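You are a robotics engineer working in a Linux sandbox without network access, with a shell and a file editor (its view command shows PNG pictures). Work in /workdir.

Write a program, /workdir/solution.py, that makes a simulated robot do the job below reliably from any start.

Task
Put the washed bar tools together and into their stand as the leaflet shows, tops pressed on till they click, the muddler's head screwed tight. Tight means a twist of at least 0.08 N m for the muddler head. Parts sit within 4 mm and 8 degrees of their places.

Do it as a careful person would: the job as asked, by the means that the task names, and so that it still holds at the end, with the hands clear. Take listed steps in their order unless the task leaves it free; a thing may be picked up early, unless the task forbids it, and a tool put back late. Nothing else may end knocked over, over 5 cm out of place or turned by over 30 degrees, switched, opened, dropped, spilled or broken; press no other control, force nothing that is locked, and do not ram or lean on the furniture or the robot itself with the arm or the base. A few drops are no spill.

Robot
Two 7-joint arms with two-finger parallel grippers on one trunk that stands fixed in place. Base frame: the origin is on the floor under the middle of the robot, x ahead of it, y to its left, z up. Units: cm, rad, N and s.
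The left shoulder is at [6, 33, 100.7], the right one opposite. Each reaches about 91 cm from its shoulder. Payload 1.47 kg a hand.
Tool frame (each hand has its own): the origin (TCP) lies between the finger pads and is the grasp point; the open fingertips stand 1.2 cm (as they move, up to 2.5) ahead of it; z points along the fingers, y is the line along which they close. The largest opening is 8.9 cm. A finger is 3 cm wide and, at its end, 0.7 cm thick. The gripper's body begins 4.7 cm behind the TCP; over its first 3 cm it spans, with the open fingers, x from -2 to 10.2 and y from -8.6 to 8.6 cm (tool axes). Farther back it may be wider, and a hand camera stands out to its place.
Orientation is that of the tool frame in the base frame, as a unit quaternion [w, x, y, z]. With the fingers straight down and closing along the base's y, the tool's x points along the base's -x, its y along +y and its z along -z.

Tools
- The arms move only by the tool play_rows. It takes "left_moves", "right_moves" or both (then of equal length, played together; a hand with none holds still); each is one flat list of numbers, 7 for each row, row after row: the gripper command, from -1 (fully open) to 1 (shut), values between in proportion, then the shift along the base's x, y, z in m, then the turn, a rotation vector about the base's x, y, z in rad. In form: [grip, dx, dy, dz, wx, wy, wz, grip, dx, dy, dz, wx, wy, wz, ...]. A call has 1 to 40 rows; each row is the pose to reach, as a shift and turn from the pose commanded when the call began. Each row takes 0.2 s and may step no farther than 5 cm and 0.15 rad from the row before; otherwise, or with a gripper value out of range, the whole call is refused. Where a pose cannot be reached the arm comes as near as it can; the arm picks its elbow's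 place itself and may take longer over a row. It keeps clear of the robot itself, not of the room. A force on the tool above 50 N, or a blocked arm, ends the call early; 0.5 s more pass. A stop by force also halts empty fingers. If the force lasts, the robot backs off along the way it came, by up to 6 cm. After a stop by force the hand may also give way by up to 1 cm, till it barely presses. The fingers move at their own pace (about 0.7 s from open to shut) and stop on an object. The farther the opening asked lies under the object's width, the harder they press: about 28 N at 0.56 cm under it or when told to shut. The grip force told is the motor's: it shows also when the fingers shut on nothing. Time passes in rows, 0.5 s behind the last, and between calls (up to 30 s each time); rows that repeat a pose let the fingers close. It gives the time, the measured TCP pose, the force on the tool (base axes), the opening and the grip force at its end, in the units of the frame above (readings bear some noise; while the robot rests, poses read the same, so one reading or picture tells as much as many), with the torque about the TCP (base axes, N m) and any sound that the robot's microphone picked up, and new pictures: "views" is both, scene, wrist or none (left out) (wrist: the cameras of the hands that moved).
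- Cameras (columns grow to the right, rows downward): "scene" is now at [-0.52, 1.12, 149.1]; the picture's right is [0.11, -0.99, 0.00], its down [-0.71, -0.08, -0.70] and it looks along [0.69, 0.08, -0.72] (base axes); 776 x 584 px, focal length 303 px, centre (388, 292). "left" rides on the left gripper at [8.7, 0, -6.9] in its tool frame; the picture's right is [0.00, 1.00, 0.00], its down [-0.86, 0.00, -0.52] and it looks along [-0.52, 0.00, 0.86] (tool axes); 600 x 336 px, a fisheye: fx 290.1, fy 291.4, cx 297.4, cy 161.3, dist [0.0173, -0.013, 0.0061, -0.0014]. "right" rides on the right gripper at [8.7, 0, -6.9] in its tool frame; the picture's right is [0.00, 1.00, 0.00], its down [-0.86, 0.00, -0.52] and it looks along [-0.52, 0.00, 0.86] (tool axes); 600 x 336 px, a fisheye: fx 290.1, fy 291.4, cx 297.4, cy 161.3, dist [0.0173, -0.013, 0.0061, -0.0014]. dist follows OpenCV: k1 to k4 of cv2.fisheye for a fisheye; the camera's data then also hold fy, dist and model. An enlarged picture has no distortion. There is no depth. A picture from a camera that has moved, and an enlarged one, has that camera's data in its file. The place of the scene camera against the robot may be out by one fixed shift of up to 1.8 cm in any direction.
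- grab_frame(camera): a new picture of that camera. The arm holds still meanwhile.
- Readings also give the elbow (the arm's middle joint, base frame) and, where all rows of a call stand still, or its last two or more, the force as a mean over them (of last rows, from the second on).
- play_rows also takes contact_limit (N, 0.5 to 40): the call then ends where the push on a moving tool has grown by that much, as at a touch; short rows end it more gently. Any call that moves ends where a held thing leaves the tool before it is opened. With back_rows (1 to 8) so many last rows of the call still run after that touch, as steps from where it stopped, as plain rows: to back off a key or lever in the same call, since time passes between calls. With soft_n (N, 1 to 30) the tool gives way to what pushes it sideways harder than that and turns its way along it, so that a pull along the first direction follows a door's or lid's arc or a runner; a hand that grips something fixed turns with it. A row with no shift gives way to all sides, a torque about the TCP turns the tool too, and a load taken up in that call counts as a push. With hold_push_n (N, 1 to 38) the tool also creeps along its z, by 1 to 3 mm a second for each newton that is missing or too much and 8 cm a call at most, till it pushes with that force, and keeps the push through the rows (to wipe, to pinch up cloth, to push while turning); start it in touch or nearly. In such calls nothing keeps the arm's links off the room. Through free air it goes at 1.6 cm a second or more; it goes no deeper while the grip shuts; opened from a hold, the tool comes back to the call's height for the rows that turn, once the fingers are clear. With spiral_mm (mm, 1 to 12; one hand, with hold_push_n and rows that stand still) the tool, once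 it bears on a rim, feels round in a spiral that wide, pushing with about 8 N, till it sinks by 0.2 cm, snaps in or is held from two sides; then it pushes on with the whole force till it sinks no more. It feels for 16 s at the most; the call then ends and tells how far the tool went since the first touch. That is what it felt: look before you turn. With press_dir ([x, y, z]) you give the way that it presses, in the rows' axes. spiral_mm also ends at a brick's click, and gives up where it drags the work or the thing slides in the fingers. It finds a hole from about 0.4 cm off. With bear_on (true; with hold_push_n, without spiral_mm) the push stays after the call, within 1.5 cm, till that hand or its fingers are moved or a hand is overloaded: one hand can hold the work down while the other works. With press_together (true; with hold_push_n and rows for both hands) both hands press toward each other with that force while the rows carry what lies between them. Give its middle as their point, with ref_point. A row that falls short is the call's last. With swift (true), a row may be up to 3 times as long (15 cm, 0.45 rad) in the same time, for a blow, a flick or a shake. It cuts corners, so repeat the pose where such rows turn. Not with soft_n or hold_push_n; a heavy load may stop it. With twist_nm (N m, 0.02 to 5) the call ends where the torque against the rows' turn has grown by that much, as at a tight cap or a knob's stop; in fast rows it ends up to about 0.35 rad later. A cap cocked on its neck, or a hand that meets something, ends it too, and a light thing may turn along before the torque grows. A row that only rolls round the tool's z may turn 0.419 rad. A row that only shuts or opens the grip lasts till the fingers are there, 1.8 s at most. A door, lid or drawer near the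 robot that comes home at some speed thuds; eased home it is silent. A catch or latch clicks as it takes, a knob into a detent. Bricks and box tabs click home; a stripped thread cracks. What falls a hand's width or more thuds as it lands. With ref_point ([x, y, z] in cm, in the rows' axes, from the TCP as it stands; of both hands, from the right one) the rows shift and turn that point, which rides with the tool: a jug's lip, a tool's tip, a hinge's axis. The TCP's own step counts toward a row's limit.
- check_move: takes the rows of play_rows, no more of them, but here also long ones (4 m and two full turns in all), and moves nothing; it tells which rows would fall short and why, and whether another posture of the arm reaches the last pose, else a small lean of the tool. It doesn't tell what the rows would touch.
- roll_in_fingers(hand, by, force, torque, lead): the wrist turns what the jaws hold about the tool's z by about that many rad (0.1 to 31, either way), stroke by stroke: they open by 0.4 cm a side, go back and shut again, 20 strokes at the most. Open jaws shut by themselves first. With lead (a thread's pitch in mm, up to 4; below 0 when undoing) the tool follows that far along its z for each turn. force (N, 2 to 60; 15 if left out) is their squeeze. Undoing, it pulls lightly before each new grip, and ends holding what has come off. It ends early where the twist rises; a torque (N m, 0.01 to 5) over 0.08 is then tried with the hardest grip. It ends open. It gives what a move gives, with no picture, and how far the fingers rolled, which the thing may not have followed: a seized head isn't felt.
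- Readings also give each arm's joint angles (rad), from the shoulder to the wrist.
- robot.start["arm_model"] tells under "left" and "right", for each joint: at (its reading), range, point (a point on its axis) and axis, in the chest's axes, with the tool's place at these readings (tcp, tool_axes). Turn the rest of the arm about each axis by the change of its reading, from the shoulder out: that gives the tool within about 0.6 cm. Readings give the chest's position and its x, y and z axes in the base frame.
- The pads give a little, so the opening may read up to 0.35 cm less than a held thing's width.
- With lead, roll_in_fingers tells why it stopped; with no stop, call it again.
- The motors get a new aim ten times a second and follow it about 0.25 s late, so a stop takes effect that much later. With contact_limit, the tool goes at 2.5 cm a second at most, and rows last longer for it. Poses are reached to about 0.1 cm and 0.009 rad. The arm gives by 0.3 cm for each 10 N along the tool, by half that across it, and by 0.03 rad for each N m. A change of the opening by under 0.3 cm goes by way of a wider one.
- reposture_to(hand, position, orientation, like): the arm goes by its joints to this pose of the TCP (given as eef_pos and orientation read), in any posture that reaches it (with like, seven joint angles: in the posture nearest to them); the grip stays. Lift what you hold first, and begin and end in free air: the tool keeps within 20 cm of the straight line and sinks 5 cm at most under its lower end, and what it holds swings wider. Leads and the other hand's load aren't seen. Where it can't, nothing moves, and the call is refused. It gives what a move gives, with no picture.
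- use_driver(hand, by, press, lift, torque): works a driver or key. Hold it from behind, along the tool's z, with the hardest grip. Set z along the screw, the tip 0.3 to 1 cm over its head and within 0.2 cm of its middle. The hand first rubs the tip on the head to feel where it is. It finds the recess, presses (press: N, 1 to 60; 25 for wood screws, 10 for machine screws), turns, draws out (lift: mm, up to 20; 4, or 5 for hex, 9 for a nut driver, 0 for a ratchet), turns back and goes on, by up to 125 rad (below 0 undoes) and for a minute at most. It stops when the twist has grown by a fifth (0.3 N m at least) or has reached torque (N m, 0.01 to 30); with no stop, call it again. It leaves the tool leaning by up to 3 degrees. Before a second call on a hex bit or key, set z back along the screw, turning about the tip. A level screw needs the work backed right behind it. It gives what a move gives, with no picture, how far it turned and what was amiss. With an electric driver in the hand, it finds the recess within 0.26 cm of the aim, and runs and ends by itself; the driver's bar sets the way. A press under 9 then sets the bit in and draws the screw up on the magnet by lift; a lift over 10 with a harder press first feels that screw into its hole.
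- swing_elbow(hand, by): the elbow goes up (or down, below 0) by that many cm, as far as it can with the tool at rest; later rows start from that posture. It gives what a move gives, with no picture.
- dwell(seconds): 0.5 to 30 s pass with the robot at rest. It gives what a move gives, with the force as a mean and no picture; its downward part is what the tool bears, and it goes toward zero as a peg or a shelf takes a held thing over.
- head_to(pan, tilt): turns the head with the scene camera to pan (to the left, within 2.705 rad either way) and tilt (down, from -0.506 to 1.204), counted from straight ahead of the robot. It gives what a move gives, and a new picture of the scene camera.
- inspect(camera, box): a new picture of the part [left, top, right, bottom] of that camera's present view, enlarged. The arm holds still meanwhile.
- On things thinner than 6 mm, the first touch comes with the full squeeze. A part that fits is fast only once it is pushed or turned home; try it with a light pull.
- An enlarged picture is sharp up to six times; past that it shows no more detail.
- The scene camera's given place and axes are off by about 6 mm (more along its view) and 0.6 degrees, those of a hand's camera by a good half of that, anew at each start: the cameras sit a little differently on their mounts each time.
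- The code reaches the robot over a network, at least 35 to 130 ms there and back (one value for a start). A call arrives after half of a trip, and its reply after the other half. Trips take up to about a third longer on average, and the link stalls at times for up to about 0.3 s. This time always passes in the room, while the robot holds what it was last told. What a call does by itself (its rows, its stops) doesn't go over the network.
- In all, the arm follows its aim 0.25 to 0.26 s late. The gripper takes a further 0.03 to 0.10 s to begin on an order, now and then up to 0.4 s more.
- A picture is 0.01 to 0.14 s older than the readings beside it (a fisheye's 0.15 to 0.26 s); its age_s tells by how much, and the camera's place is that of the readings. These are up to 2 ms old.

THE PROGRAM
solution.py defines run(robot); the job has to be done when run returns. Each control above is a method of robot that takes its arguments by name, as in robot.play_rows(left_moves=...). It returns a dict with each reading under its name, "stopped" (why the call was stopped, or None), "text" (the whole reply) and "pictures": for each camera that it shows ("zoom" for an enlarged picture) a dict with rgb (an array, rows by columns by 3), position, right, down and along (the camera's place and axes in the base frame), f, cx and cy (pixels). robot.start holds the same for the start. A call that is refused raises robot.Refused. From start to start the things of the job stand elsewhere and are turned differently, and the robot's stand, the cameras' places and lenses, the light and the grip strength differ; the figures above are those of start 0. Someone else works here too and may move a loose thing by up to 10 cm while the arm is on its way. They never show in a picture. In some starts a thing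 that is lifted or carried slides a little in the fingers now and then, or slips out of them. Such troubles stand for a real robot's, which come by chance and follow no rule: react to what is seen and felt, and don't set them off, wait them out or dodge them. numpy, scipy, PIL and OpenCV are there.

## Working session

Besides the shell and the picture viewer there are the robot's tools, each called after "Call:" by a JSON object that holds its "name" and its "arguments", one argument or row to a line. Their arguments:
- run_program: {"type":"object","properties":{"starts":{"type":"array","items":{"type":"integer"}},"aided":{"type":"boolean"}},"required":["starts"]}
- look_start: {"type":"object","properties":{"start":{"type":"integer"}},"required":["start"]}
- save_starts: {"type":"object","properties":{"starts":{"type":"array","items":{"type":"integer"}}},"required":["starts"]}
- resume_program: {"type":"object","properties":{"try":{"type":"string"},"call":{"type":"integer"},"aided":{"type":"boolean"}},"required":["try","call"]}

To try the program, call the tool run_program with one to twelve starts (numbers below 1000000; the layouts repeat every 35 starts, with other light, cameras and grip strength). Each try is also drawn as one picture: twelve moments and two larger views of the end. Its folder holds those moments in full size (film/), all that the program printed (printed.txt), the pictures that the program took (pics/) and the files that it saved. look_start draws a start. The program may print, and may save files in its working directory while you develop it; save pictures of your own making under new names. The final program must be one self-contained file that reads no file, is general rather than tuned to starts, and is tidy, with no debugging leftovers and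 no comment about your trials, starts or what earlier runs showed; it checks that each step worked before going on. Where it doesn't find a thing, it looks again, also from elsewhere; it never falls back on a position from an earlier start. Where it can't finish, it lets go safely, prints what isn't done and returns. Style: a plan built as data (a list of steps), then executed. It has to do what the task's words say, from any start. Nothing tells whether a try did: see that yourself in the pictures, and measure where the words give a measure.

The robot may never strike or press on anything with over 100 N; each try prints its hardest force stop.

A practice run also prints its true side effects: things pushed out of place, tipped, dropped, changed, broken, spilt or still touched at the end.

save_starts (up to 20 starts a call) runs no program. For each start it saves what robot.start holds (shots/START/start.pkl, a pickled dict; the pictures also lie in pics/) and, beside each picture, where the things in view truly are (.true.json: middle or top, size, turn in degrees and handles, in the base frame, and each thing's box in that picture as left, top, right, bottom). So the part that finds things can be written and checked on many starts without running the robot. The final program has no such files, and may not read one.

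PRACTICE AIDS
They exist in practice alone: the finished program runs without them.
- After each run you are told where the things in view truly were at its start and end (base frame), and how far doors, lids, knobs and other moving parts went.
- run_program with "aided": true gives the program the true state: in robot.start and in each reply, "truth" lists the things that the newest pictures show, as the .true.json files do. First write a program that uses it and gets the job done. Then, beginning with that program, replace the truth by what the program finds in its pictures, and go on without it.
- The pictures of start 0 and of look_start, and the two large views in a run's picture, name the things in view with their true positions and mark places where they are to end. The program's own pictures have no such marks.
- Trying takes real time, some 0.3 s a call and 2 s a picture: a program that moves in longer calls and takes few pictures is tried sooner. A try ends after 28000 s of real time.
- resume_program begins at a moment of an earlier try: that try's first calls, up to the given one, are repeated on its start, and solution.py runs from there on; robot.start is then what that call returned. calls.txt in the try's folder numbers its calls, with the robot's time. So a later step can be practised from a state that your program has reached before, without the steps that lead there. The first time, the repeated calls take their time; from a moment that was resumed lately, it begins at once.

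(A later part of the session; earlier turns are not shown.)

```bash
cd /workdir/dev; cat build.sh; sed -n 1,80p dry.py; nproc; sed -n 190,235p src/p5_world.py
```

```text
#!/bin/bash
# build.sh [final | extra files...]
cd /workdir/dev
if [ "$1" = final ]; then cat src/p*.py > ../solution.py; else cat src/p*.py hook.py "$@" > ../solution.py; fi
d=bak/$(date +%d_%H%M%S); mkdir -p $d; cp -r src hook.py $d/
python3 -m py_compile ../solution.py && wc -l ../solution.py; rm -rf ../__pycache__
# geometric dry runs of the whole plan on made-up layouts: dry.py FIRST LAST [v]
from rp import *
LAY=pickle.load(open('layouts.pkl','rb')); REC=Rec('020_start50'); V=len(sys.argv)>3
def W_(w): return '%s p%.0f h%.0f r%.1f' % (w.hand.name, 180 - w.tool.tilt, bearing(w.tool.axis), w.room)
def layout(seed):
    rng=np.random.default_rng(seed); ds=list(LAY.values()); d=ds[rng.integers(len(ds))]
    rel=lambda d,n: np.array(d[n][:2])-d['stand'][:2]
    s=np.array([56.2+5*(seed%4),-8.2+5*(seed//4%5)])+rng.normal(0,.05,2)
    j=Job(REC); j.link.readings=dict(REC.at(445).link.readings); w=j.world
    for h in j.hands: h.aim=parked(h)
    w.stand.pose=Pose([*s,84]); w.rack.pose=Pose([*(s+rel(d,'rack')+rng.normal(0,.5,2)),83.8],about_z(d['rack'][3]+rng.normal(0,1)))
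    for n in BYSTANDERS: w[n].pose=Pose([*(s+rel(d,n)),80])
    for n in RACKED: w[n].pose=w.rack_seat(w[n]).pose
    for n in LOOSE:
        for _ in range(999):
            m=n if rng.random()<.75 else LOOSE[rng.integers(9)]
            p=Pose([*(s+rel(ds[rng.integers(len(ds))],m)+rng.normal(0,1.2,2)),80]); sp=Space(w,w[n]); c=p.apply(w[n].shape.skin)
            if p.p[0]>s[0]-18.5 and min(norm(level(t.pose.p-p.p))-t.shape.radius-w[n].shape.radius for t in w.known(w.stand,w.rack))>2.5 and all(b.shape.solid.distance(b.pose.local(c*[1,1,0]+82*UP)).min()>2 for b in sp.blocks): break
        w[n].pose=p
    return j,rng
def sethand(j,h,pose,q,gap):
    x,y,z,w=Rotation.from_matrix(pose.R).as_quat(); h.aim=pose
    j.link.readings.update({h.name+'_eef_pos':pose.p,h.name+'_orientation':[w,x,y,z],h.name+'_joint angles':q,h.name+'_finger_gap':gap})
notes=[]; USED=[]
def reach(j,way,thing):
    h=way.hand; path,_=j.planner.approach(way)
    if not path: raise Blocked(f'there is no clear way to the {thing.name}')
    sethand(j,h,way.tool,way.posture,way.opening)
def convey(j,thing,tr,clicks=False):
    h=tr.pick.hand
    if min(tr.pick.room,tr.place.room)<.65: notes.append('tight %s %s %s'%(thing.name,W_(tr.pick),W_(tr.place)))
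    if tr.goal.base: USED.append((thing.name,round(lowest(tr.grip.tool,tr.grip.width),1),round(180-tr.place.tool.tilt),tr.place.early))
    if V: print('  ',thing.name,thing.pose.p.round(1),W_(tr.pick),W_(tr.place),tr.goal.pose.p.round(1))
    with j.trying(tr.pick): reach(j,tr.pick,thing)
    up=tr.pick.tool+(j.world.sunk(thing)+LIFT)*UP; sethand(j,h,up,h.arm.solve(up,tr.pick.posture),round(tr.grip.width+.05,2))
    h.load,h.hold=thing,tr.grip.tool.inverse()@nudge(j.rng.normal(0,1,6)*[.05,.05,.05,.01,.01,.01])
    with j.trying(tr.place): way,path=j.planner.delivery(h,tr.goal,bearing(tr.place.tool.axis))
    if not path: notes.append('swing '+thing.name)
    if not tr.goal.base: notes.append('aside %s %d,%d'%(thing.name,*(tr.goal.pose.p-j.world.stand.pose.p)[:2]))
    thing.pose=tr.goal.pose@nudge(j.rng.normal(0,1,6)*[.04,.04,0,*[.03 if thing.kind=='pick' else .008]*2,0])
    if clicks: j.fastened.add(thing)
def screw(j,head):
    if not j.world.in_place(head): return j.put(head)
    handle=j.world['handle']; ways=j.make_room(functools.partial(j.planner.screwing,head,handle),head,handle)
    if not ways: raise Stuck('the two hands find no room at the muddler')
    if min(w.room for w in ways)<.7 or ways[1].arc<70: notes.append('tight screw %s %d'%([W_(w) for w in ways],ways[1].arc))
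    if V: print('   screw',[W_(w) for w in ways],ways[1].arc)
    for w,t in zip(ways,(handle,head)):
        with j.trying(w): reach(j,w,t)
    j.fastened.add(head)
def home(j,*a):
    j.link.readings=dict(REC.at(445).link.readings)
    for h in j.hands: h.aim=parked(h); h.load=None
Job.convey=convey; Job.tidy_up=Job.park=home; Lookout.keep_track=Lookout.look_over=lambda s:None; Job.begin=lambda s:None
for L in (PLAN,BACK_ROWS): L[:]=[Step(screw,s.part) if s.action is Job.screw else s for s in L]
if __name__=='__main__':
    import lib,builtins
    for seed in range(int(sys.argv[1]),int(sys.argv[2])):
        t=time.time(); j,rng=layout(seed); j.rng=rng; notes.clear()
        lib.print=lambda *a: notes.append('!'+str(a[0])); J=lib.Job
        class Fake:
            put=J.put
            def __new__(c,r): return j
        lib.Job=Fake; run(None); lib.Job=J
        print(seed,j.world.stand.pose.p[:2].round(),'%.0fs'%(time.time()-t),'; '.join(notes),flush=True)
    import collections
    for k,v in sorted(collections.Counter(USED).items()): print(k[0],*k[1:],'x',v,end=' | ')
2
    def track_block(self, block, views):
        """Follow a block in the head's views, even if it has been moved far."""
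        self.move_block(block, block.anchor)
        found = self.refit(block, views)
        pose = found.pose if found.score > LIKELY else self.find_block(block, views, *self.area())
        if pose and norm(pose.apply(block.shape.skin) - block.cloud()).max() > 0.3:
            block.anchor, block.faint = pose, False
            self.move_block(block, pose)

    def refit_load(self, hand, views):
        """Find how the load sits in the fingers, where it may have slid or swung since it was taken."""
        thing, tool = hand.load, hand.pose
        pose = tool @ hand.first_hold @ Pose(hand.first_hold.local(hand.hold.p)[2] * UP)
        across = unit(np.cross(tool.R[:, 1], pose.axis))
        frame = Pose(hand.pinch(pose), np.column_stack([across, np.cross(pose.axis, across), pose.axis]))

        def attempt(slide, swing, origin=pose, play=0.5):
            start = frame @ Pose(slide * UP, about_y(swing)) @ frame.inverse() @ origin
            doubt = (0.5, 0.1, play, 0.03, 0.2 if thing.kind in SLENDER else 0.4 * play + 0.01,
                     0.4 if thing.shape.blade else 0)
            found = fit(thing.shape, start, views, doubt, (0.3, 0.15, 0.08, 0.05), self.known(thing), frame)
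            if not hand.has_room_for(thing.shape, found.pose):
                return Fit(found.pose, -1)
            return self.by_its_foot(thing, found.pose, frame, views) if thing.shape.blade else found

        unmoved, best = attempt(0, 0, play=0.01), attempt(0, 0)
        if unmoved.score < SURE:
            best = best_of(attempt(*start) for start in itertools.product((0.4, 0, -0.4, -0.8, -1.2, -1.7), fan(5, 1)))
        if best.score < LIKELY:
            swung = itertools.product((0, -0.6, -1.2), fan(6, 4)[3:])
            slid = itertools.product((-2.3, -3, -3.7), fan(8, 1))
            far = best_of(attempt(*start) for start in (*swung, *slid))
            best = far if far.score > LIKELY else best
        if best.score > LIKELY and (pose.inverse() @ best.pose).tilt > 6:
            best = best_of([best, *(attempt(0, swing, best.pose) for swing in fan(2.5, 3))])
        if best.score < unmoved.score + 0.04:
            best = unmoved
        if best.score > DOUBTFUL:
            hand.hold, thing.pose = tool.inverse() @ best.pose, best.pose

    def by_its_foot(self, thing, pose, pinch, views):
        """A load's fit with its foot, if in view, counting for half, as a blade near the lens outweighs all else."""
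        foot, others, shifts, head = Stretch(thing.shape, 0, 1), self.known(thing), square(0.6, 0.04), views[-1]
        scores = scan(head, foot, pose, shifts, others, blur=0.6, spacing=1) - 0.3 * norm(shifts) ** 2
        lever = pose.p - pinch.p
        start = pose.turned(turn(np.cross(lever, shifts[scores.argmax()]) / (lever @ lever)), pinch.p)
```

```bash
cd /workdir/dev; cat src/p7_job.py
```

```text
# --------------------------------------------------------------------------
# Looking around
# --------------------------------------------------------------------------

SEARCHES = 2


class Lookout:
    """Finds the things, and finds them again when they have moved."""

    def __init__(self, eyes, world, planner):
        self.eyes, self.world, self.planner = eyes, world, planner
        self.frames, self.first_views = [], []

    def from_head(self):
        """Enlarged views of the two halves of the work area."""
        return [self.eyes.part('scene', frame) for frame in self.frames]

    def retire(self, hand):
        hand.rise(110)
        hand.swing(parked(hand), EASY_POSTURE)

    def from_above(self, hand, points):
        """Views straight down on each of the points."""
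        views = []
        for point in points:
            R = attitude(hand.heading_to(point), 30)
            hand.move(Pose(point - R @ self.eyes.on_tool[hand.name].p, R).at_height(104))
            self.eyes.steady()
            views.append(self.eyes.whole(hand.name))
        return views

    def sweep(self, hand):
        """Views of the hand's half of the work area."""
        tour = ((-11, 29), (7, 29), (7, 9), (-11, 9))
        return self.from_above(hand, [self.world.stand.pose.p + [x, hand.side * y, 0] for x, y in tour])

    def around_stand(self, hand):
        """Enlarged views of the stand from three sides."""
        views, stand = [], self.world.stand
        for aside, pitch in ((-35, 35), (0, 48), (35, 35)):
            hand.move(self.eyes.aim_at(hand, stand.middle + 2 * UP, hand.heading_to(stand.middle) + aside, pitch, 102))
            self.eyes.steady()
            views.append(self.eyes.part(hand.name, (150, 0, 450, 280)))
        return views

    def around_point(self, point, reach):
        """Enlarged views of a place from above and from the sides, taken by the nearest hand that can."""
        views, space = [], Space(self.world)
        for hand in sorted(self.world.hands, key=lambda hand: norm(point - hand.arm.shoulder)):
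            for aside, pitch in ((0, 35), (-45, 55), (45, 55), (0, 62)):
                tool = self.eyes.aim_at(hand, point, hand.heading_to(point) + aside, pitch, 104)
                path = len(views) < 3 and self.planner.route(hand, hand.aim, hand.joints, tool, hand.gap, space)[0]
                if path:
                    with contextlib.suppress(Blocked):
                        hand.move(*path)
                    self.eyes.steady()
                    views.append(self.eyes.zoom(hand.name, point + corners([-reach, -reach, -2], [reach, reach, 4])))
            if not is_parked(hand):
                self.retire(hand)
        return views

    def survey(self):
        """Find the stand, set the cameras right by it, and find everything else."""
        world, stand, rack = self.world, self.world.stand, self.world.rack
        for pan, tilt in ((0, 0.75), (0.3, 0.6), (-0.3, 0.9)):
            for camera in self.eyes.cameras.values():
                camera.mount = Pose()
            wide = self.eyes.turn_head(pan, tilt)
            stand.pose = world.find_block(stand, [wide], np.array([45, -25]), np.array([90, 25]))
            if not stand.pose:
                continue
            self.frames = [self.eyes.frame('scene', stand.pose.p + corners([-22, y, -4], [20, y + 50, 8]))
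                           for y in (-4, -46)]
            halves, above, close = self.from_head(), [], []
            for hand in world.hands:
                above += self.sweep(hand)
                close += self.around_stand(hand)
                self.retire(hand)
            calibrate(stand, close + halves)
            if min(likeness(stand.shape, stand.pose, [view]) for view in close + halves) > LIKELY:
                found = world.find_block(rack, halves, *world.area()) or world.find_block(rack, above, *world.area())
                if found:
                    break
        else:
            raise Trouble('the stand and the rack are not both in sight')
        for name in BYSTANDERS:
            low, high = (stand.pose.p[:2] + corner for corner in BYSTANDERS[name])
            world.assign(world.standing_guesses(world[name], [wide], low, high), [wide, *halves])
        rack.pose = world.refit(rack, halves + above, found).pose
        stand.anchor, rack.anchor, self.first_views = stand.pose, rack.pose, halves
        self.identify(halves + above)

    def identify(self, views):
        """Find the missing things in the views."""
        world = self.world
        head = [view for view in views if view.camera.name == 'scene']
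        world.assign([(thing, goal.pose) for thing in world.missing() for goal in world.homes(thing)], views)
        for group in (head, [view for view in views if view not in head]):
            world.assign([guess for thing in world.missing() if thing.name not in RACKED
                          for guess in world.standing_guesses(thing, group, *world.search_area(thing))], views)

    def hunt(self, thing, head):
        """Look closely wherever a part may have fallen, till it is found."""
        world, best, area = self.world, Fit(None, 0.45 if thing.searches else 0.6), self.world.area(6)
        for view, first in zip(head, self.first_views):
            view.novel = view.changes(first) & view.open_ground(*area) & first.open_ground(*area)
        for point, doubt in world.suspect_points(thing, head):
            close = self.around_point(point, thing.shape.bound + doubt)
            for view in close:
                view.novel = view.open_ground(*area, point[2])
            best = best_of([best, world.fit_fallen(thing, head, close, point)])
            if best.score > GOOD:
                break
        stayed = bool(best.pose) and not thing.astray and norm(best.pose.p - thing.last_pose.p) < 0.6
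        thing.pose, thing.astray, thing.faint = best.pose, False, stayed

    def keep_track(self):
        """With both hands parked, check the whole scene, and search for what has gone."""
        world, head = self.world, self.from_head()
        for block in (world.stand, world.rack):
            world.track_block(block, head)
        for thing in world.check(world.on_counter(), head):
            thing.lose()
        sought, views = [thing for thing in world.missing() if thing.searches < SEARCHES], list(head)
        for thing in [thing for thing in sought if thing.astray]:
            self.hunt(thing, head)
            thing.searches += 1
        self.identify(views)
        for thing in sought:
            if not thing.pose and thing.last_pose and thing.name not in BYSTANDERS:
                self.hunt(thing, head)
        for hand in world.hands:
            if not all(thing.pose for thing in sought):
                views += self.sweep(hand)
                self.retire(hand)
                self.identify(views)
        for thing in world.missing():
            thing.searches += 1
            if thing.name in BYSTANDERS:
                thing.pose, thing.faint = thing.last_pose, True

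    def glance(self, hand):
        """Make sure that what the hand's camera shows of the counter is as it was."""
        self.eyes.steady()
        world = self.world
        near = [thing for thing in world.on_counter() if thing.name in LOOSE or norm(thing.middle - hand.pose.p) < 35]
        gone = world.check([*near, world.stand, world.rack], [self.eyes.whole(hand.name)])
        for thing in gone:
            if thing.anchor:
                thing.faint = True
            else:
                thing.lose()
        if gone:
            raise Trouble('no longer in place: ' + ', '.join(thing.name for thing in gone))

    def close_ups(self, hand, points):
        """An enlarged view of the points from the hand, then one from the head, made to agree on the nearer block."""
        world = self.world
        block = min((world.stand, world.rack), key=lambda b: b.shape.solid.distance(b.pose.local(points)).min())
        near = block.shape.solid.distance(block.pose.local(points)).min() < 1
        self.eyes.steady()
        view = self.eyes.zoom(hand.name, points)
        if near:
            world.follow_block(block, view)
        yield view
        view = self.eyes.zoom('scene', points)
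        if near:
            register(view, block, world.known(block))
        yield view

    def confirm(self, hand, thing, caught=None):
        """Look closely at a thing that rests under the hand, or may have caught on its way, and note where it is."""
        views = []
        for view in self.close_ups(hand, np.vstack([thing.cloud(), around(thing.pose.p, 3)])):
            views.append(view)
            found = self.world.refit(thing, views)
            if found.score > GOOD and not askew(thing.pose):
                break
        else:
            other = self.world.refit(thing, views, caught) if caught else found
            found = other if other.score > found.score + 0.15 else found
        if found.score > LIKELY and self.world.reversed(thing, found.pose, views[:1]):
            thing.pose = end_for_end(thing.shape, found.pose)
            raise Trouble(f'the {thing.name} is the other way round')
        if found.score > DOUBTFUL:
            thing.pose = found.pose
        elif not thing.faint:
            thing.lose()
            raise Trouble(f'the {thing.name} is not where it was')

    def look_over(self):
        """Look at all that stands in the stand from two sides, and forget what is not there."""
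        world, views = self.world, self.from_head()
        for hand in world.hands:
            hand.move(self.eyes.aim_at(hand, world.stand.middle + 6 * UP, hand.heading_to(world.stand.middle), 50, 112))
            self.eyes.steady()
            views.append(self.eyes.zoom(hand.name, np.vstack([world.stand.cloud(), world.stand.cloud() + 14 * UP])))
            self.retire(hand)
        for thing in world.check([world[name] for name in LOOSE + RACKED if world.in_place(world[name])], views):
            thing.lose()
        if world.missing():
            for thing in world.missing():
                thing.searches = 0
            self.keep_track()


# --------------------------------------------------------------------------
# Handling the parts
# --------------------------------------------------------------------------

# Where to try a part's foot, from where the pictures put it.
TAPS = [(0, 0), (0, 0), *(about_z(angle)[:2, 0] * radius for radius in (0.17, 0.34)
                          for angle in (0, 180, 60, 240, 120, 300))]
SIGHT_HEIGHT, FREE_AIR = 2.4, 116.0
PRESS_FORCES = (14, 20, 26)
THREAD_PITCH = 0.15
FULL_THREAD = 1080
FIRM_TORQUE, LEAST_TORQUE = 0.15, 0.1


class Job:
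    def __init__(self, robot):
        self.link = Link(robot)
        self.hands = [Hand(self.link, name) for name in ('left', 'right')]
        self.world = World(self.hands)
        self.eyes = Eyes(self.link, self.hands)
        self.planner = Planner(self.world)
        self.lookout = Lookout(self.eyes, self.world, self.planner)
        self.fastened, self.screwed = set(), 0

    def begin(self):
        for hand in self.hands:
            hand.swing(parked(hand), EASY_POSTURE)
        self.lookout.survey()

    @contextlib.contextmanager
    def trying(self, way):
        """Remember a way on which the arm is blocked, so that another is planned next time."""
        try:
            yield
        except Blocked:
            self.planner.failed.append(way.tool)
            raise

    def reach(self, way, thing):
        """Bring the open hand from its parking place round a thing; returns how the grip had to shift."""
        hand, planned = way.hand, thing.pose
        path, posture = self.planner.approach(way)
        if not path:
            raise Blocked(f'there is no clear way to the {thing.name}')
        hand.swing(path[-1], posture)
        hand.move(*path[-2::-1], opening=way.opening)
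        self.lookout.glance(hand)
        if hand.feel(way.hover.p - hand.aim.p, 4, 0.5):
            self.missed(thing, way.tool, 'the hand met something over it')
        self.lookout.confirm(hand, thing)
        self.lookout.glance(hand)
        pinch = planned.local(way.tool.apply([0, 0, 1.5]))[2] * UP
        shift = thing.pose.apply(pinch) - planned.apply(pinch)
        if norm(shift) > max(0.3, way.room - 0.3) or thing.pose.axis @ planned.axis < 0.97:
            raise Trouble(f'the {thing.name} is not as it seemed from afar')
        hand.move(way.hover + shift)
        hand.way_out = way.hover + shift
        if not hand.feel(way.tool.p - way.hover.p, 4, 0.5):
            hand.trim(np.zeros(3), way.tool.p + shift, 0.08)
        elif norm(way.tool.p + shift - hand.pose.p) < 0.3 and askew(planned):
            hand.move(hand.aim + 0.1 * UP)
        else:
            self.missed(thing, way.tool, 'the fingers met something on their way to it')
        return shift

    def missed(self, thing, tool, why):
        """Give up a grip; the thing is then looked at anew."""
        self.planner.failed.append(tool)
        thing.lose(astray=True)
        raise Trouble(f'no grip on the {thing.name}: {why}')

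    def close_on(self, hand, thing, width):
        hand.grip(0)
        if not width - 0.45 < hand.gap < width + 0.3 or hand.gap < 0.12:
            self.missed(thing, hand.aim, f'the fingers closed to {hand.gap} cm where it is {width} cm wide')

    def withdraw(self, hand):
        """Open the hand and draw it back from the part it was at."""
        if hand.way_out:
            hand.load = None
            hand.grip(hand.free_opening)
            way_out, hand.way_out = hand.way_out, None
            hand.move(way_out)

    def park(self, hand):
        self.withdraw(hand)
        if not is_parked(hand):
            path, _ = self.planner.way_home(hand, hand.aim, hand.joints, hand.gap)
            if path:
                hand.move(*path)
            self.lookout.retire(hand)

    def touch_down(self, hand):
        """Bring the fingertips all but onto the surface, if that is near, so that they get round a thin part."""
        if Space(self.world).over_surfaces(hand.pose.apply(gripper(hand.gap).skin)).min() < 0.5:
            if hand.feel(-0.7 * UP, 3, 0.08):
                hand.move(hand.aim + 0.08 * UP)

    def fetch(self, thing, transfer):
        hand, pose = transfer.pick.hand, thing.pose
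        hand.free_opening = transfer.pick.opening
        hand.origin = next((home for home in self.world.homes(thing) if norm(home.pose.p - pose.p) < 0.6),
                           Goal(None, pose.p, 0, pose.R))
        self.reach(transfer.pick, thing)
        if transfer.grip.width < 1.5 and askew(pose):
            self.touch_down(hand)
        self.close_on(hand, thing, transfer.grip.width)
        hand.take(thing)
        self.fastened.discard(thing)
        self.lift(hand, transfer.pick.lift)
        hand.way_out = None

    def lift(self, hand, height):
        """Draw the load straight up, going on after a passing jolt; if it is held fast, let it down again."""
        start = hand.aim.p[2]
        for _ in range(3):
            if not hand.feel((start + height - hand.aim.p[2]) * UP, 10, 0.4):
                return
            if norm(hand.reading('wrist_force')) > 9:
                break
        hand.feel((start - hand.aim.p[2]) * UP, 14, 0.3)
        raise Trouble(f'the {hand.load.name} does not come free')

    def line_up(self, hand, goal, height, aside=(0, 0)):
        """Hold the load as it is to rest, but this high over the rim; returns how far it had to be moved."""
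        part, place = hand.pose @ hand.hold, goal.pose
        R = turn(np.cross(part.axis, place.axis))
        if hand.load.shape.blade and goal.base:
            R = about_z(wrapped(place.yaw - Pose(R=R @ part.R).yaw, 180)) @ R
        foot = place.p + [*aside, goal.depth + height]
        hand.move(hand.aim.turned(R, part.p) + (foot - part.p))
        hand.trim(hand.hold.p, foot, 0.15 * min(height, 1))
        return max(norm(level(foot - part.p)), norm(rotvec(R)) * 5)

    def sight(self, hand, goal):
        """Look at the load and at where it is to go."""
        thing = hand.load
        points = [thing.cloud(), around(goal.pose.p + goal.depth * UP, 3)]
        points += [around(goal.host.pose.p + 3 * UP, 3)] if goal.host else []
        views = list(self.lookout.close_ups(hand, np.vstack(points)))
        self.world.refit_load(hand, views)
        if self.world.reversed(thing, thing.pose, views[:1]) and goal is not hand.origin:
            origin = end_for_end(thing.shape, hand.origin.pose)
            hand.hold = hand.first_hold = end_for_end(thing.shape, hand.hold)
            hand.origin = Goal(None, origin.p, 0, origin.R)
            raise Trouble(f'the {thing.name} is the other way round')
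        if goal.host:
            found = self.world.refit(goal.host, views, reaches=(0.15, 0.08, 0.05))
            if found.score > LIKELY:
                goal.host.pose = found.pose

    def short_of(self, hand, goal):
        return (hand.pose @ hand.hold).p[2] - goal.pose.p[2]

    def lower(self, hand, goal, early):
        """Let the load down into its place; True unless it met the rim, which then tells its height."""
        hand.feel(((early or -0.6) - self.short_of(hand, goal)) * UP, 3, 0.15)
        over_rim = self.short_of(hand, goal) - goal.depth
        if not goal.base or over_rim < -0.45:
            return True
        hand.hold = hand.pose.inverse() @ (hand.pose @ hand.hold + -max(0, over_rim) * UP)
        return False

    def seat(self, hand, goal, early):
        """Push the load lightly home; True if it is so far in that it may be let go."""
        if goal.base and self.short_of(hand, goal) > early + 0.25:
            hand.feel(((early or -0.3) - self.short_of(hand, goal)) * UP, 7, 0.15)
        return self.short_of(hand, goal) < max(early + 0.6, goal.depth / 2)

    def press(self, hand):
        """Press the load down till it clicks; True if it did."""
        for force in PRESS_FORCES:
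            if 'snap' not in self.link.sounds:
                hand.play([hand.aim] * 10, hold_push_n=force, press_dir=[0, 0, -1])
        hand.move(hand.aim + 0.03 * max(0, hand.reading('wrist_force')[2] - 2) * UP)
        return 'snap' in self.link.sounds and 'pop' not in self.link.sounds

    def bring_over(self, hand, goal, heading):
        """Carry the load to over its goal, and see how it sits in the fingers; returns the way to the goal."""
        for _ in range(5):
            way, path = self.planner.delivery(hand, goal, heading)
            if not path:
                hand.feel((FREE_AIR - hand.aim.p[2]) * UP, 4, 2)
                hand.swing(way.tool.at_height(FREE_AIR), way.posture)
                continue
            there = norm(path[-1].p - hand.aim.p) < 2 and norm(rotvec(path[-1].R @ hand.aim.R.T)) < 0.2
            if not (there or hand.carry(*path)):
                self.world.refit_load(hand, list(self.lookout.close_ups(hand, hand.load.cloud())))
                continue
            self.line_up(hand, goal, SIGHT_HEIGHT)
            self.sight(hand, goal)
            if self.line_up(hand, goal, SIGHT_HEIGHT) < 0.35:
                return way
        raise Trouble(f'the {hand.load.name} does not line up with its place')

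    def deliver(self, hand, goal, heading, clicks=False):
        """Carry the load to its goal, seat it and let go of it."""
        thing = hand.load
        for aside in TAPS:
            way = self.bring_over(hand, goal, heading)
            heading = bearing(way.tool.axis)
            self.line_up(hand, goal, 0.3, aside)
            self.link.sounds.clear()
            if self.lower(hand, goal, way.early) and (self.press(hand) if clicks else self.seat(hand, goal, way.early)):
                break
            hand.feel((goal.depth + SIGHT_HEIGHT - self.short_of(hand, goal)) * UP, 12, 0.3)
        else:
            raise Trouble(f'the {thing.name} does not go in')
        if clicks:
            self.fastened.add(thing)
        hand.free_opening, hand.way_out = way.opening, hand.aim + (way.hover.p - way.tool.p)
        self.withdraw(hand)
        if goal.pose.tilt > 5:
            thing.lose(astray=True)
            return
        if thing.shape.blade:
            self.eyes.steady(3)  # It rocks in its hole for a while.
        released, thing.pose, thing.faint = thing.pose, Pose(goal.pose.p, about_z(thing.pose.yaw)), False
        self.lookout.confirm(hand, thing, caught=released)

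    def convey(self, thing, transfer, clicks=False):
        with self.trying(transfer.pick):
            self.fetch(thing, transfer)
        with self.trying(transfer.place):
            self.deliver(transfer.pick.hand, transfer.goal, bearing(transfer.place.tool.axis), clicks)

    def make_room(self, plan, *busy, unseat=False):
        """Make a plan with plan(ignored things), or None; loose parts that cramp it are moved aside first.

        With unseat, so are parts that stand in their holes, if nothing else helps.
        """
        found = plan(())
        if least_room(found) >= FAIR:
            return found
        waiting = [thing for thing in self.world.known(*busy) if thing.name in LOOSE and thing.on_counter()]
        ideal = waiting and plan(waiting)
        if unseat and not (found or ideal):
            waiting = self.world.single_parts(*busy, self.world.goal(busy[0]).host)
            ideal = plan(waiting)
        if not ideal or found and least_room(ideal) < least_room(found) + 0.3:
            return found
        sweep = [piece for way in ways_of(ideal) for piece in sweep_of(way)]
        moved = [self.set_aside(thing, sweep) for thing in waiting
                 if thing.pose and is_swept(thing.cloud(), sweep, AMPLE)]
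        if not all(thing.pose for thing in busy):
            raise Trouble(f'the {busy[0].name} is out of sight')
        return plan(()) if any(moved) else found

    def set_aside(self, thing, sweep):
        """Move a part out of an arm's sweep, to the counter or to its other seat; False if there is no way to."""
        if thing.name in LOOSE:
            spots = list(itertools.islice(self.planner.free_spots(thing, sweep=sweep), 4))
        else:
            spots = [home for home in self.world.homes(thing) if not self.world.collides(thing, home.pose)
                     and not is_swept(home.pose.apply(thing.shape.skin), sweep, AMPLE)]
        transfers = itertools.chain((self.planner.transfer(thing, spot) for spot in spots),
                                    (self.planner.rescue(thing, spot) for spot in spots[:1]))
        transfer = next(filter(None, transfers), None)
        if transfer:
            self.convey(thing, transfer)
            self.park(transfer.pick.hand)
            self.lookout.keep_track()
        return bool(transfer)

    def put(self, thing, clicks=False):
        """Bring a part to its place, or, if no one grip does that, a step nearer to it."""
        goal = self.world.goal(thing)
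        transfer = (self.make_room(functools.partial(self.planner.transfer, thing, goal), thing)
                    or self.make_room(functools.partial(self.planner.rescue, thing, goal), thing, unseat=True))
        if not transfer:
            raise Stuck(f'no grip on the {thing.name} keeps clear of the other things')
        self.convey(thing, transfer, clicks and transfer.goal is goal)

    def press_on(self, thing):
        self.put(thing, clicks=True)

    def twist(self, turner, holder, head):
        """The torque (N m) with which the turning hand tightens the head against the holding hand."""
        self.eyes.steady()
        torques = [hand.reading('torque') + np.cross(hand.pose.p - head.pose.p, hand.reading('wrist_force')) / 100
                   for hand in (turner, holder)]
        return (torques[0] - torques[1])[2] / 2

    def tighten(self, turner, holder, head):
        """Turn on by small steps; True once the twist is firm, or stays high enough while the fingers slip."""
        twists = []
        for _ in range(10):
            turner.play([turner.aim.turned(about_z(-angle), head.pose.p) for angle in (1, 2)])
            twists.append(self.twist(turner, holder, head))
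            if twists[-1] >= FIRM_TORQUE:
                return True
        return min(np.median(twists[-6:]), twists[-1]) >= LEAST_TORQUE

    def screw(self, head):
        """Hold the handle with one hand, and turn its head with the other till it is tight."""
        if not self.world.in_place(head):
            return self.put(head)
        handle, width = self.world.goal(head).host, 2 * head.shape.radius
        ways = self.make_room(functools.partial(self.planner.screwing, head, handle), head, handle)
        if not ways:
            raise Stuck('the two hands find no room at the muddler')
        hold, way = ways
        holder, turner = hold.hand, way.hand
        holder.free_opening, turner.free_opening = hold.opening, way.opening
        with self.trying(hold):
            self.reach(hold, handle)
        self.close_on(holder, handle, 2 * handle.shape.radius)
        with self.trying(way):
            start = way.tool + self.reach(way, head)
        arc = [start.turned(about_z(-angle), head.pose.p) + -angle / 360 * THREAD_PITCH * UP
               for angle in np.linspace(0, way.arc, int(way.arc / 7) + 2)]
        for _ in range(int(2 * FULL_THREAD / way.arc)):
            self.close_on(turner, head, width)
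            stiff = turner.play(arc[1:], twist_nm=FIRM_TORQUE)
            if stiff and self.screwed > FULL_THREAD / 4 and self.tighten(turner, holder, head):
                self.fastened.add(head)
                head.pose = head.pose + -FULL_THREAD / 360 * THREAD_PITCH * UP
                return
            back = [pose for pose in arc[::-1] if wrapped(pose.yaw - turner.aim.yaw) > 0]
            if stiff and self.screwed <= FULL_THREAD / 4:
                turner.play(back)  # It has started askew: undo this stroke.
                back = []
            self.screwed += way.arc
            turner.grip(width + 0.9)
            turner.play(back)
        raise Trouble('it does not get tight')

    def put_back(self, hand):
        if hand.load and not hand.way_out:
            self.deliver(hand, hand.origin, bearing(hand.pose.axis))

    def put_down(self, hand):
        """Set a load that cannot go back down at the first place that the hand can get to."""
        if hand.load and not hand.way_out:
            for place in self.planner.stopovers(hand.load):
                tried = place.base and place.base is hand.origin.base
                if not tried and any(self.planner.ways_with_load(hand, place, bearing(hand.pose.axis))):
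                    hand.origin = place
                    return self.put_back(hand)

    def let_go(self, hand):
        """Let a load that has no place down on what is under it."""
        if hand.load and not hand.way_out:
            thing, hand.way_out = hand.load, hand.aim
            hand.feel((COUNTER - thing.cloud()[:, 2].min() - 0.5) * UP, 2, 0.3)
            hand.load = None
            thing.lose(astray=True)

    def tidy_up(self):
        """Put back whatever is still held, and park the hands."""
        for hand in sorted(self.hands, key=lambda hand: -hand.pose.p[2]):
            for action in (self.put_back, self.put_down, self.let_go, self.park):
                try:
                    action(hand)
                except Trouble as trouble:
                    print(trouble)
            self.park(hand)

    def safely(self, action, *arguments):
        """Do something and tidy up, whatever comes of it; returns the trouble that it met, or None."""
        try:
            action(*arguments)
        except Exception as trouble:
            print(trouble)
            return trouble
        finally:
            self.tidy_up()
```

```bash
cd /workdir/dev; cat pk1.py; echo ------; cat pk2.py; echo -----; cat fall2.py; echo ----; cat rp.py; sed -n 228,245p src/p5_world.py; cat lib.py | head -20
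```

```text
from pk import *
Eyes._view.__defaults__=(-.7,)
C=pickle.load(open('picks.pkl','rb'))
C=[c for c in C if c['hook']] if sys.argv[1]=='h' else [c for c in C if not c['hook'] and (c['nth']<10 or c['nth']%5==0)]
ims=[]
for c in C:
    j,h,views=restore2(c); t=h.load; old=t.pose; t0=time.time(); o=j.world.known(t)
    j.world.refit_load(h,views); new=t.pose
    f=lambda v:'[%5.2f %5.2f %5.2f]'%tuple(v); ang=lambda p:np.degrees(np.arctan2(p.axis[0],-p.axis[2]))
    print('%-11s %-4s %-6s %2d foot%s head%s angle %3.0f (%3.0f) moved%s like %s n %s'%(c['run'],str(c['n'])[:4],c['name'],c['nth'],f(h.hold.p),f(h.hold.apply(8.2*UP)),ang(h.hold),ang(h.first_hold),f(h.first_hold.local(h.hold.p)),' '.join('%.2f'%likeness(t.shape,new,[v],o) for v in views),[len(v.outline(t.shape,new,o)[0]) for v in views]),'%.0fs'%(time.time()-t0),flush=True)
    if sys.argv[1]!='h' and c['nth']<6 and len(ims)<24 and c['name']+c['run'][-2:] in('pick 457','pick 366','pick 357'): ims+=[sup(v,t,o,330) for v in views]
if ims:
    while len(ims)%6: ims.append(ims[0]*0)
    cv2.imwrite('/tmp/a.png',np.vstack([np.hstack(ims[i:i+6]) for i in range(0,len(ims),6)])[...,::-1])
------
from pk import *
Eyes._view.__defaults__=(-.7,)
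C=[c for c in pickle.load(open('picks.pkl','rb')) if not c['hook'] and c['nth'] in(1,2,4,30) and c['name']+c['run'][-2:] in('pick 457','pick 366')]
ims=[]
for c in C:
    j,h,views=restore2(c); t=h.load; o=j.world.known(t); j.world.refit_load(h,views); ang=lambda p:np.degrees(np.arctan2(p.axis[0],-p.axis[2]))
    foot=Stretch(t.shape,0,1); rows=[]
    for a in np.arange(78,94,1.5):
        p=t.pose.turned(turn(-h.pose.R[:,1]*np.radians(a-ang(h.hold))),t.pose.apply(8.2*UP))
        rows.append([ang(h.pose.inverse()@p),*[100*likeness(s,p,[v],o) for s in (t.shape,foot) for v in views],100*likeness(t.shape,p,views,o)])
    print(c['run'],c['n'],'%.1f'%ang(h.hold)); print(np.array(rows).T.round().astype(int))
    ims+=[sup(v,t,o,330) for v in views]
while len(ims)%4: ims.append(ims[0]*0)
cv2.imwrite('/tmp/a.png',np.vstack([np.hstack(ims[i:i+4]) for i in range(0,12,4)])[...,::-1])
-----
from fall import *
F=[x for f in sorted(glob.glob('falls*.pkl')) for x in pickle.load(open(f,'rb'))]
if __name__=='__main__':
    only=pickle.load(open('stuck.pkl','rb')) if len(ARG)>1 else range(len(F))
    for i in list(only)[int(ARG[0])::2]:
        seed,name,st=F[i]; j=restore(st); t=j.world[name]; t0=time.time(); goal=j.world.goal(t)
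        ign=[x for x in j.world.known(t) if x.name in LOOSE and x.on_counter()]
        r=j.planner.rescue(t,goal,ign)
        print(i,name.replace(' ','_'),'NONE' if not r else 'goal' if r.goal is goal else 'stop','%.0f'%(time.time()-t0),(t.middle-j.world.stand.pose.p).round(1),round(bearing(t.pose.axis)),flush=True)
----
from lib import *
import os
class Rec:
    """Replays a logged try: job.link.call returns the recorded replies."""
    class Refused(Exception): pass
    def __init__(s,run):
        s.dir=f'/workdir/runs/{run}'; d=pickle.load(open(s.dir+'/log.pkl','rb')); s.log=d['log']; s.end=d['end']; s.file=dict(zip([0]+s.pics(),sorted({int(f.split('_')[0]) for f in os.listdir(s.dir+'/pics')}))) if os.path.isdir(s.dir+'/pics') and len(os.listdir(s.dir+'/pics'))>50 else None; s.start=s.withpics(d['start'],0); s.n=0
        s.job=Job(s); s.w=s.job.world
        n=[i for i,e in enumerate(s.log) if e['name']=='head_to'][0]+1; s.at(n-1); s.job.eyes.turn_head(0,0)
    def withpics(s,r,n):
        r=dict(r); r['pictures']={c:dict(p,rgb=cv2.imread(f'{s.dir}/pics/{s.file[n]:03d}_{c}.png')[...,::-1].copy() if s.file else np.full((584,776,3) if c=='scene' else (336,600,3),99,np.uint8)) for c,p in r['pictures'].items()}; return r
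    def __getattr__(s,name):
        def f(**k):
            e=s.log[s.n]; s.n+=1; assert e['name']==name,(s.n,e['name'],name); return s.withpics(e['reply'],s.n)
        return f
    def at(s,n):
        """State just before call n+1."""
        s.n=n; j=s.job; sn=s.log[n]['snap'] if n<len(s.log) else s.end; P=lambda p:p and Pose(*p)
        for k,p in sn['things'].items(): j.world[k].pose=P(p)
        for k,p in sn['mounts'].items(): j.eyes.cameras[k].mount=P(p)
        for h in j.hands:
            l,ho,aim=sn['hands'][h.name]; h.load=l and j.world[l]; h.hold=P(ho); h.aim=P(aim)
        j.link.readings=next((e['reply'] for e in s.log[:n][::-1] if 'left_eef_pos' in e['reply']),s.start)
        return j
    def view(s,n):
        """The view of call n (state must be set by at())."""
        e=s.log[n-1]; r=s.withpics(e['reply'],n); old=s.job.link.readings
        s.job.link.readings=next((e['reply'] for e in s.log[:n][::-1] if 'left_eef_pos' in e['reply']),s.start)
        v=s.job.eyes._view(e['args'].get('camera','scene'),list(r['pictures'].values())[0]); s.job.link.readings=old; v.truth=r.get('truth'); v.n=n; return v
    def pics(s): return [i+1 for i,e in enumerate(s.log) if e['reply']['pictures']]
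def sup(v,t,others,n=300,pad=1.25,pose=None):
    pose=pose or t.pose; uv=v.project(pose.apply(t.shape.skin)); uv=np.clip(uv,-20,v.size+20); c=(uv.min(0)+uv.max(0))/2; h=(uv.max(0)-uv.min(0)).max()/2*pad+3; sc=n/2/h
    M=np.array([[sc,0,n/2-sc*c[0]],[0,sc,n/2-sc*c[1]]]); im=cv2.warpAffine(gam(np.clip(v.rgb,0,255),.7),M,(n,n),flags=cv2.INTER_CUBIC)
    o=[x for x in others if x is not t]; s=v.support(t.shape,pose,o)
    for u,a in zip(v.outline(t.shape,pose,o)[1]*sc+M[:,2],s): cv2.circle(im,(int(u[0]*16),int(u[1]*16)),12,(0,255,0) if a>.4 else (255,0,255),-1,cv2.LINE_AA,4)
    cv=v.colour_votes(t.shape,pose,o)
    cv2.putText(im,'%s #%s e%.2f n%d c%d/%d'%(t.name,getattr(v,'n',''),s.mean() if len(s) else 0,len(s),cv.sum(),cv.size),(2,12),0,.42,(255,255,0)); return im
            hand.hold, thing.pose = tool.inverse() @ best.pose, best.pose

    def by_its_foot(self, thing, pose, pinch, views):
        """A load's fit with its foot, if in view, counting for half, as a blade near the lens outweighs all else."""
        foot, others, shifts, head = Stretch(thing.shape, 0, 1), self.known(thing), square(0.6, 0.04), views[-1]
        scores = scan(head, foot, pose, shifts, others, blur=0.6, spacing=1) - 0.3 * norm(shifts) ** 2
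        lever = pose.p - pinch.p
        start = pose.turned(turn(np.cross(lever, shifts[scores.argmax()]) / (lever @ lever)), pinch.p)
        swung = fit(foot, start, [head], (0, 0, 0, 0.1, 0.1, 0), (0.12, 0.08), others, pinch).pose

        def rated(option):
            in_view = min(1, sum(len(view.outline(foot, option, others)[0]) for view in views) / 20)
            likenesses = [likeness(shape, option, views, others) for shape in (thing.shape, foot)]
            return Fit(option, np.average(likenesses, weights=(1, in_view)))

        return best_of(map(rated, (pose, swung)))

    def shows(self, thing, view):
import glob,pickle,sys,time
for f in sorted(glob.glob('/workdir/dev/src/p*.py')): exec(compile(open(f).read(),f,'exec'))
from cam import tile,save,gam,grid
np.set_printoptions(linewidth=200,suppress=True,precision=3)
TN={'brass shaker body':'body','bitters bottle':'bottle','wooden muddler handle':'handle','large thimble measure':'large thimble','small thimble measure':'small thimble','brass stirrer':'stirrer','cocktail pick':'pick','julep strainer':'julep','lemon reamer':'reamer','brass strainer top':'top','brass shaker cap':'cap','muddler head':'head'}
def qpose(st,h):
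    w,x,y,z=st[h+'_orientation']; return Pose(st[h+'_eef_pos'],Rotation.from_quat([x,y,z,w]).as_matrix())
def load(run):
    L=pickle.load(open(f'/workdir/runs/{run}/log.pkl','rb')); C={'scene':Camera('scene',1.5),'left':Camera('left',.4),'right':Camera('right',.4)}; V=[]
    for e in L:
        g=[(qpose(e['state'],h),gripper(e['state'][h+'_finger_gap']),.03) for h in('left','right')] if e['state'] else []
        v=View(e['pic'],C[e['cam']],g); v.tag=e['tag']; v.truth=e['truth']; v.state=e['state']; V.append(v)
    return V,C
def truths(s):
    from g4 import truth
    out=[]
    for t in truth(s):
        k=TN[t['name']]; out.append(Thing(k,Pose([*t['centre'][:2],t['foot_top_z'][0]],about_z(t['yaw']+90 if k in('stirrer','julep') else 0))))
    return out
def draw(v,things,others=(),sc=1,col=(0,255,0),g=.7):
```

```bash
cd /workdir/dev; (timeout 400 python3 dry.py 0 5 > /tmp/d0.txt 2>&1 &) ; timeout 400 python3 dry.py 5 10 > /tmp/d1.txt 2>&1; sleep 5; cut -c1-400 /tmp/d0.txt /tmp/d1.txt
```

```text
0 [56. -8.] 12s !all done
1 [61. -8.] 11s !all done
2 [66. -8.] 16s tight stirrer 2 right p33 h-8 r0.6 right p33 h-12 r0.7; tight julep right p46 h46 r0.5 right p46 h42 r1.6; aside small thimble -13,4; !all done
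3 [71. -8.] 12s aside large thimble -13,5; !all done
4 [56. -3.] 14s aside large thimble -13,4; !all done
body 5.5 30 0 x 5 | bottle 3.6 40 0 x 3 | bottle 3.6 48 0 x 1 | bottle 3.6 56 0 x 1 | cap 0.5 15 0 x 1 | cap 0.5 25 0 x 4 | handle 7.8 20 0 x 1 | handle 7.8 30 0 x 4 | head 0.5 14 0 x 1 | head 0.5 22 0 x 4 | julep 3.8 46 0 x 5 | large thimble 2.1 30 1.5 x 5 | pick 1 3.6 58 0 x 5 | pick 2 3.6 58 0 x 5 | pick 3 3.6 58 0 x 3 | pick 3 3.6 64 0 x 2 | pick 4 3.6 58 0 x 3 | pick 4 3.6 64 0 x 2 | pourer 1
5 [61. -3.] 12s aside reamer -11,-37; !all done
6 [66. -3.] 10s !all done
7 [71. -3.] 15s aside reamer -9,-39; swing bottle; !all done
8 [56.  2.] 13s aside reamer -7,-39; !all done
9 [61.  2.] 12s !all done
body 5.5 30 0 x 5 | bottle 3.6 40 0 x 3 | bottle 3.6 48 0 x 2 | cap 0.5 15 0 x 1 | cap 0.5 25 0 x 4 | handle 7.8 30 0 x 5 | head 0.5 14 0 x 2 | head 0.5 22 0 x 3 | julep 3.8 46 0 x 5 | large thimble 2.1 30 1.5 x 5 | pick 1 3.6 58 0 x 5 | pick 2 3.6 58 0 x 5 | pick 3 3.6 58 0 x 5 | pick 4 3.6 58 0 x 5 | pourer 1.6 20 0 x 5 | reamer 3.6 64 0 x 3 | reamer 7.3 30 0 x 2 | small thimble 2.1 20 1.8 x 1 |
```

```bash
cd /workdir/dev; grep -n "def best_of" -A6 src/*.py; grep -n "def fit" -A42 src/p4_vision.py; grep -n "def turn\b" -A8 src/p1_geometry.py; grep -n "self.height\|\.height" src/*.py | head; timeout 100 python3 pk2.py
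```

```text
src/p4_vision.py:247:def best_of(fits):
src/p4_vision.py-248-    return max(fits, key=lambda found: found.score, default=Fit(None, -1))
src/p4_vision.py-249-
src/p4_vision.py-250-
src/p4_vision.py-251-def register(view, block, others):
src/p4_vision.py-252-    """Turn a view by a hair so that the block shows where it is known to be."""
src/p4_vision.py-253-    x, doubt = np.zeros(6), np.array([0, 0, 0, 0.004, 0.004, 0])
233:def fit(shape, pose, views, doubt, reaches=(0.4, 0.25, 0.12, 0.06), others=(), frame=None):
234-    """Move a shape till its edges lie on those in the views.
235-
236-    doubt gives the freedom along and about (rad) the axes of frame, by default the base's at the shape's foot.
237-    """
238-    frame = frame or Pose(pose.p)
239-    rest, x, doubt = frame.inverse() @ pose, np.zeros(6), np.array(doubt, float)
240-    for reach in reaches:
241-        matches = [view.match(shape, frame @ nudge(x) @ rest, reach, others) for view in views]
242-        x = settle(lambda v: np.concatenate([misfit(m, frame @ nudge(v) @ rest) for m in matches]), x, doubt)
243-    pose = frame @ nudge(x) @ rest
244-    return Fit(pose, likeness(shape, pose, views, others))
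245-
246-
247-def best_of(fits):
248-    return max(fits, key=lambda found: found.score, default=Fit(None, -1))
249-
250-
251-def register(view, block, others):
252-    """Turn a view by a hair so that the block shows where it is known to be."""
253-    x, doubt = np.zeros(6), np.array([0, 0, 0, 0.004, 0.004, 0])
254-    for reach in (0.2, 0.1):
255-        match, uncorrected = view.match(block.shape, block.pose, reach, others), view.stated @ view.camera.mount
256-        x = settle(lambda v: misfit(match, block.pose, uncorrected @ nudge(v)), x, doubt)
257-        view.correction = nudge(x)
258-
259-
260-def scan(view, shape, pose, shifts, others=(), blur=1.5, spacing=5.0):
261-    """The support for a shape at pose plus each of the shifts, which should be small against its distance."""
262-    local, _, normals = view.outline(shape, pose, others, spacing)
263-    if len(local) < 10:
264-        return np.zeros(len(shifts))
265-    uv = view.project(pose.apply(local) + shifts[:, None])
266-    votes = (sample(view.grain(blur), uv) * doubled(normals)).sum(2) * view.inside(uv)
267-    return votes.sum(1) / (len(local) + 8) * colour_factor(view.colour_votes(shape, pose, others, shifts))
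268-
269-
270-def square(half, step):
271-    """Level shifts that fill a square."""
272-    a = np.arange(-half + step / 2, half, step)
273-    return np.array([(x, y, 0) for x in a for y in a])
274-
275-
47:def turn(rotvec):
48-    """Rotation matrix of a rotation vector (rad)."""
49-    return cv2.Rodrigues(np.asarray(rotvec, float))[0]
50-
51-
52-def rotvec(matrix):
53-    return Rotation.from_matrix(matrix).as_rotvec()
54-
55-
src/p3_shapes.py:126:        c, part_way = circle(self.radius, step), (self.end - self.height) / (eye[2] - self.height + 1e-9)
src/p3_shapes.py:128:        return self.radius * c + self.height * UP, np.cross(UP, c)
src/p3_shapes.py:135:        self.shape, self.height, self.half, self.skin = shape, height, half, shape.skin
src/p3_shapes.py:139:        within = np.abs(points[:, 2] - self.height) < self.half
src/p3_shapes.py:173:        self.low, self.high, self.height = np.array(low), np.array(high), height
src/p4_vision.py:137:        uv = self.project(middles + (shape.mark.height - shape.length / 2) * axes)
src/p4_vision.py:307:        poses.append(start.turned(turn(np.cross(UP, shift) / (end.height - HOLE_DEPTH / 2)), pivot))
src/p4_vision.py:412:    return rays, (shape.mark.height - shape.length / 2) * axes, axes
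src/p5_world.py:320:        poses = [Pose([*xy, COUNTER + block.shape.height], about_z(yaw))
027_start57 796_zoom 82.6
[[78 80 81 82 84 86 87 88 90 92 93]
 [63 63 65 68 69 68 69 67 63 61 59]
 [59 60 61 62 62 62 61 59 57 54 51]
 [37 30 31 19 16  6 13 11  3 -6  5]
 [ 0  0  0  0  0  0  0  0  0  0  0]
 [61 62 63 65 66 65 65 64 60 58 56]]
027_start57 802_zoom 84.0
[[78 80 81 83 84 86 87 88 90 92 93]
 [67 69 71 72 74 74 73 71 69 67 64]
 [61 66 68 69 70 70 69 68 66 64 62]
 [52 47 49 42 44 36 30 20 21 17 18]
 [ 0  0  0  0  0  0  0  0  0  0  0]
 [65 68 70 71 72 72 71 69 68 66 63]]
027_start57 814_zoom 84.1
[[78 80 81 83 84 86 87 88 90 92 93]
 [69 72 74 75 77 78 78 75 73 71 68]
 [44 47 51 54 63 63 73 59 60 52 44]
 [56 56 55 55 58 60 57 39 45 33 19]
 [ 0  3  3  5 24 19 53 13 20  8  0]
 [58 61 63 65 70 71 75 68 67 63 57]]
027_start57 1024_zoom 87.1
[[78 80 81 82 84 86 87 88 90 92 93]
 [59 61 66 69 71 72 72 70 70 68 66]
 [43 45 48 52 59 64 74 62 59 49 46]
 [53 53 55 55 58 61 58 39 50 31 18]
 [ 1  1  2  1 15 18 53 19 15  2  3]
 [51 54 57 61 66 68 73 66 65 60 57]]
027_start66 766_zoom 83.1
[[78 80 81 82 84 86 87 88 90 92 93]
 [72 74 78 79 75 72 71 70 68 65 63]
 [52 53 54 55 54 54 53 53 51 49 46]
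 [46 45 52 65 48 43 43 44 45 44 48]
 [ 0  0  0  0  0  0  0  0  0  0  0]
 [64 65 68 69 67 65 64 63 61 59 57]]
027_start66 772_zoom 83.0
[[78 79 81 82 84 86 87 88 90 92 93]
 [80 83 84 87 82 77 77 74 69 64 61]
 [63 67 69 70 70 70 68 66 64 61 58]
 [54 53 52 68 48 34 40 35 39 36 50]
 [ 0  0  0  0  0  0  0  0  0  0  0]
 [72 76 78 80 77 74 73 71 67 63 60]]
027_start66 782_zoom 83.0
[[78 79 81 82 84 85 87 88 90 92 93]
 [80 83 84 87 82 79 77 80 71 66 63]
 [62 66 68 70 70 69 68 66 63 60 56]
 [56 55 54 69 51 51 45 82 51 53 50]
 [ 0  0  0  0  0  0  0  0  0  0  0]
 [72 76 77 79 77 74 73 74 68 64 60]]
```

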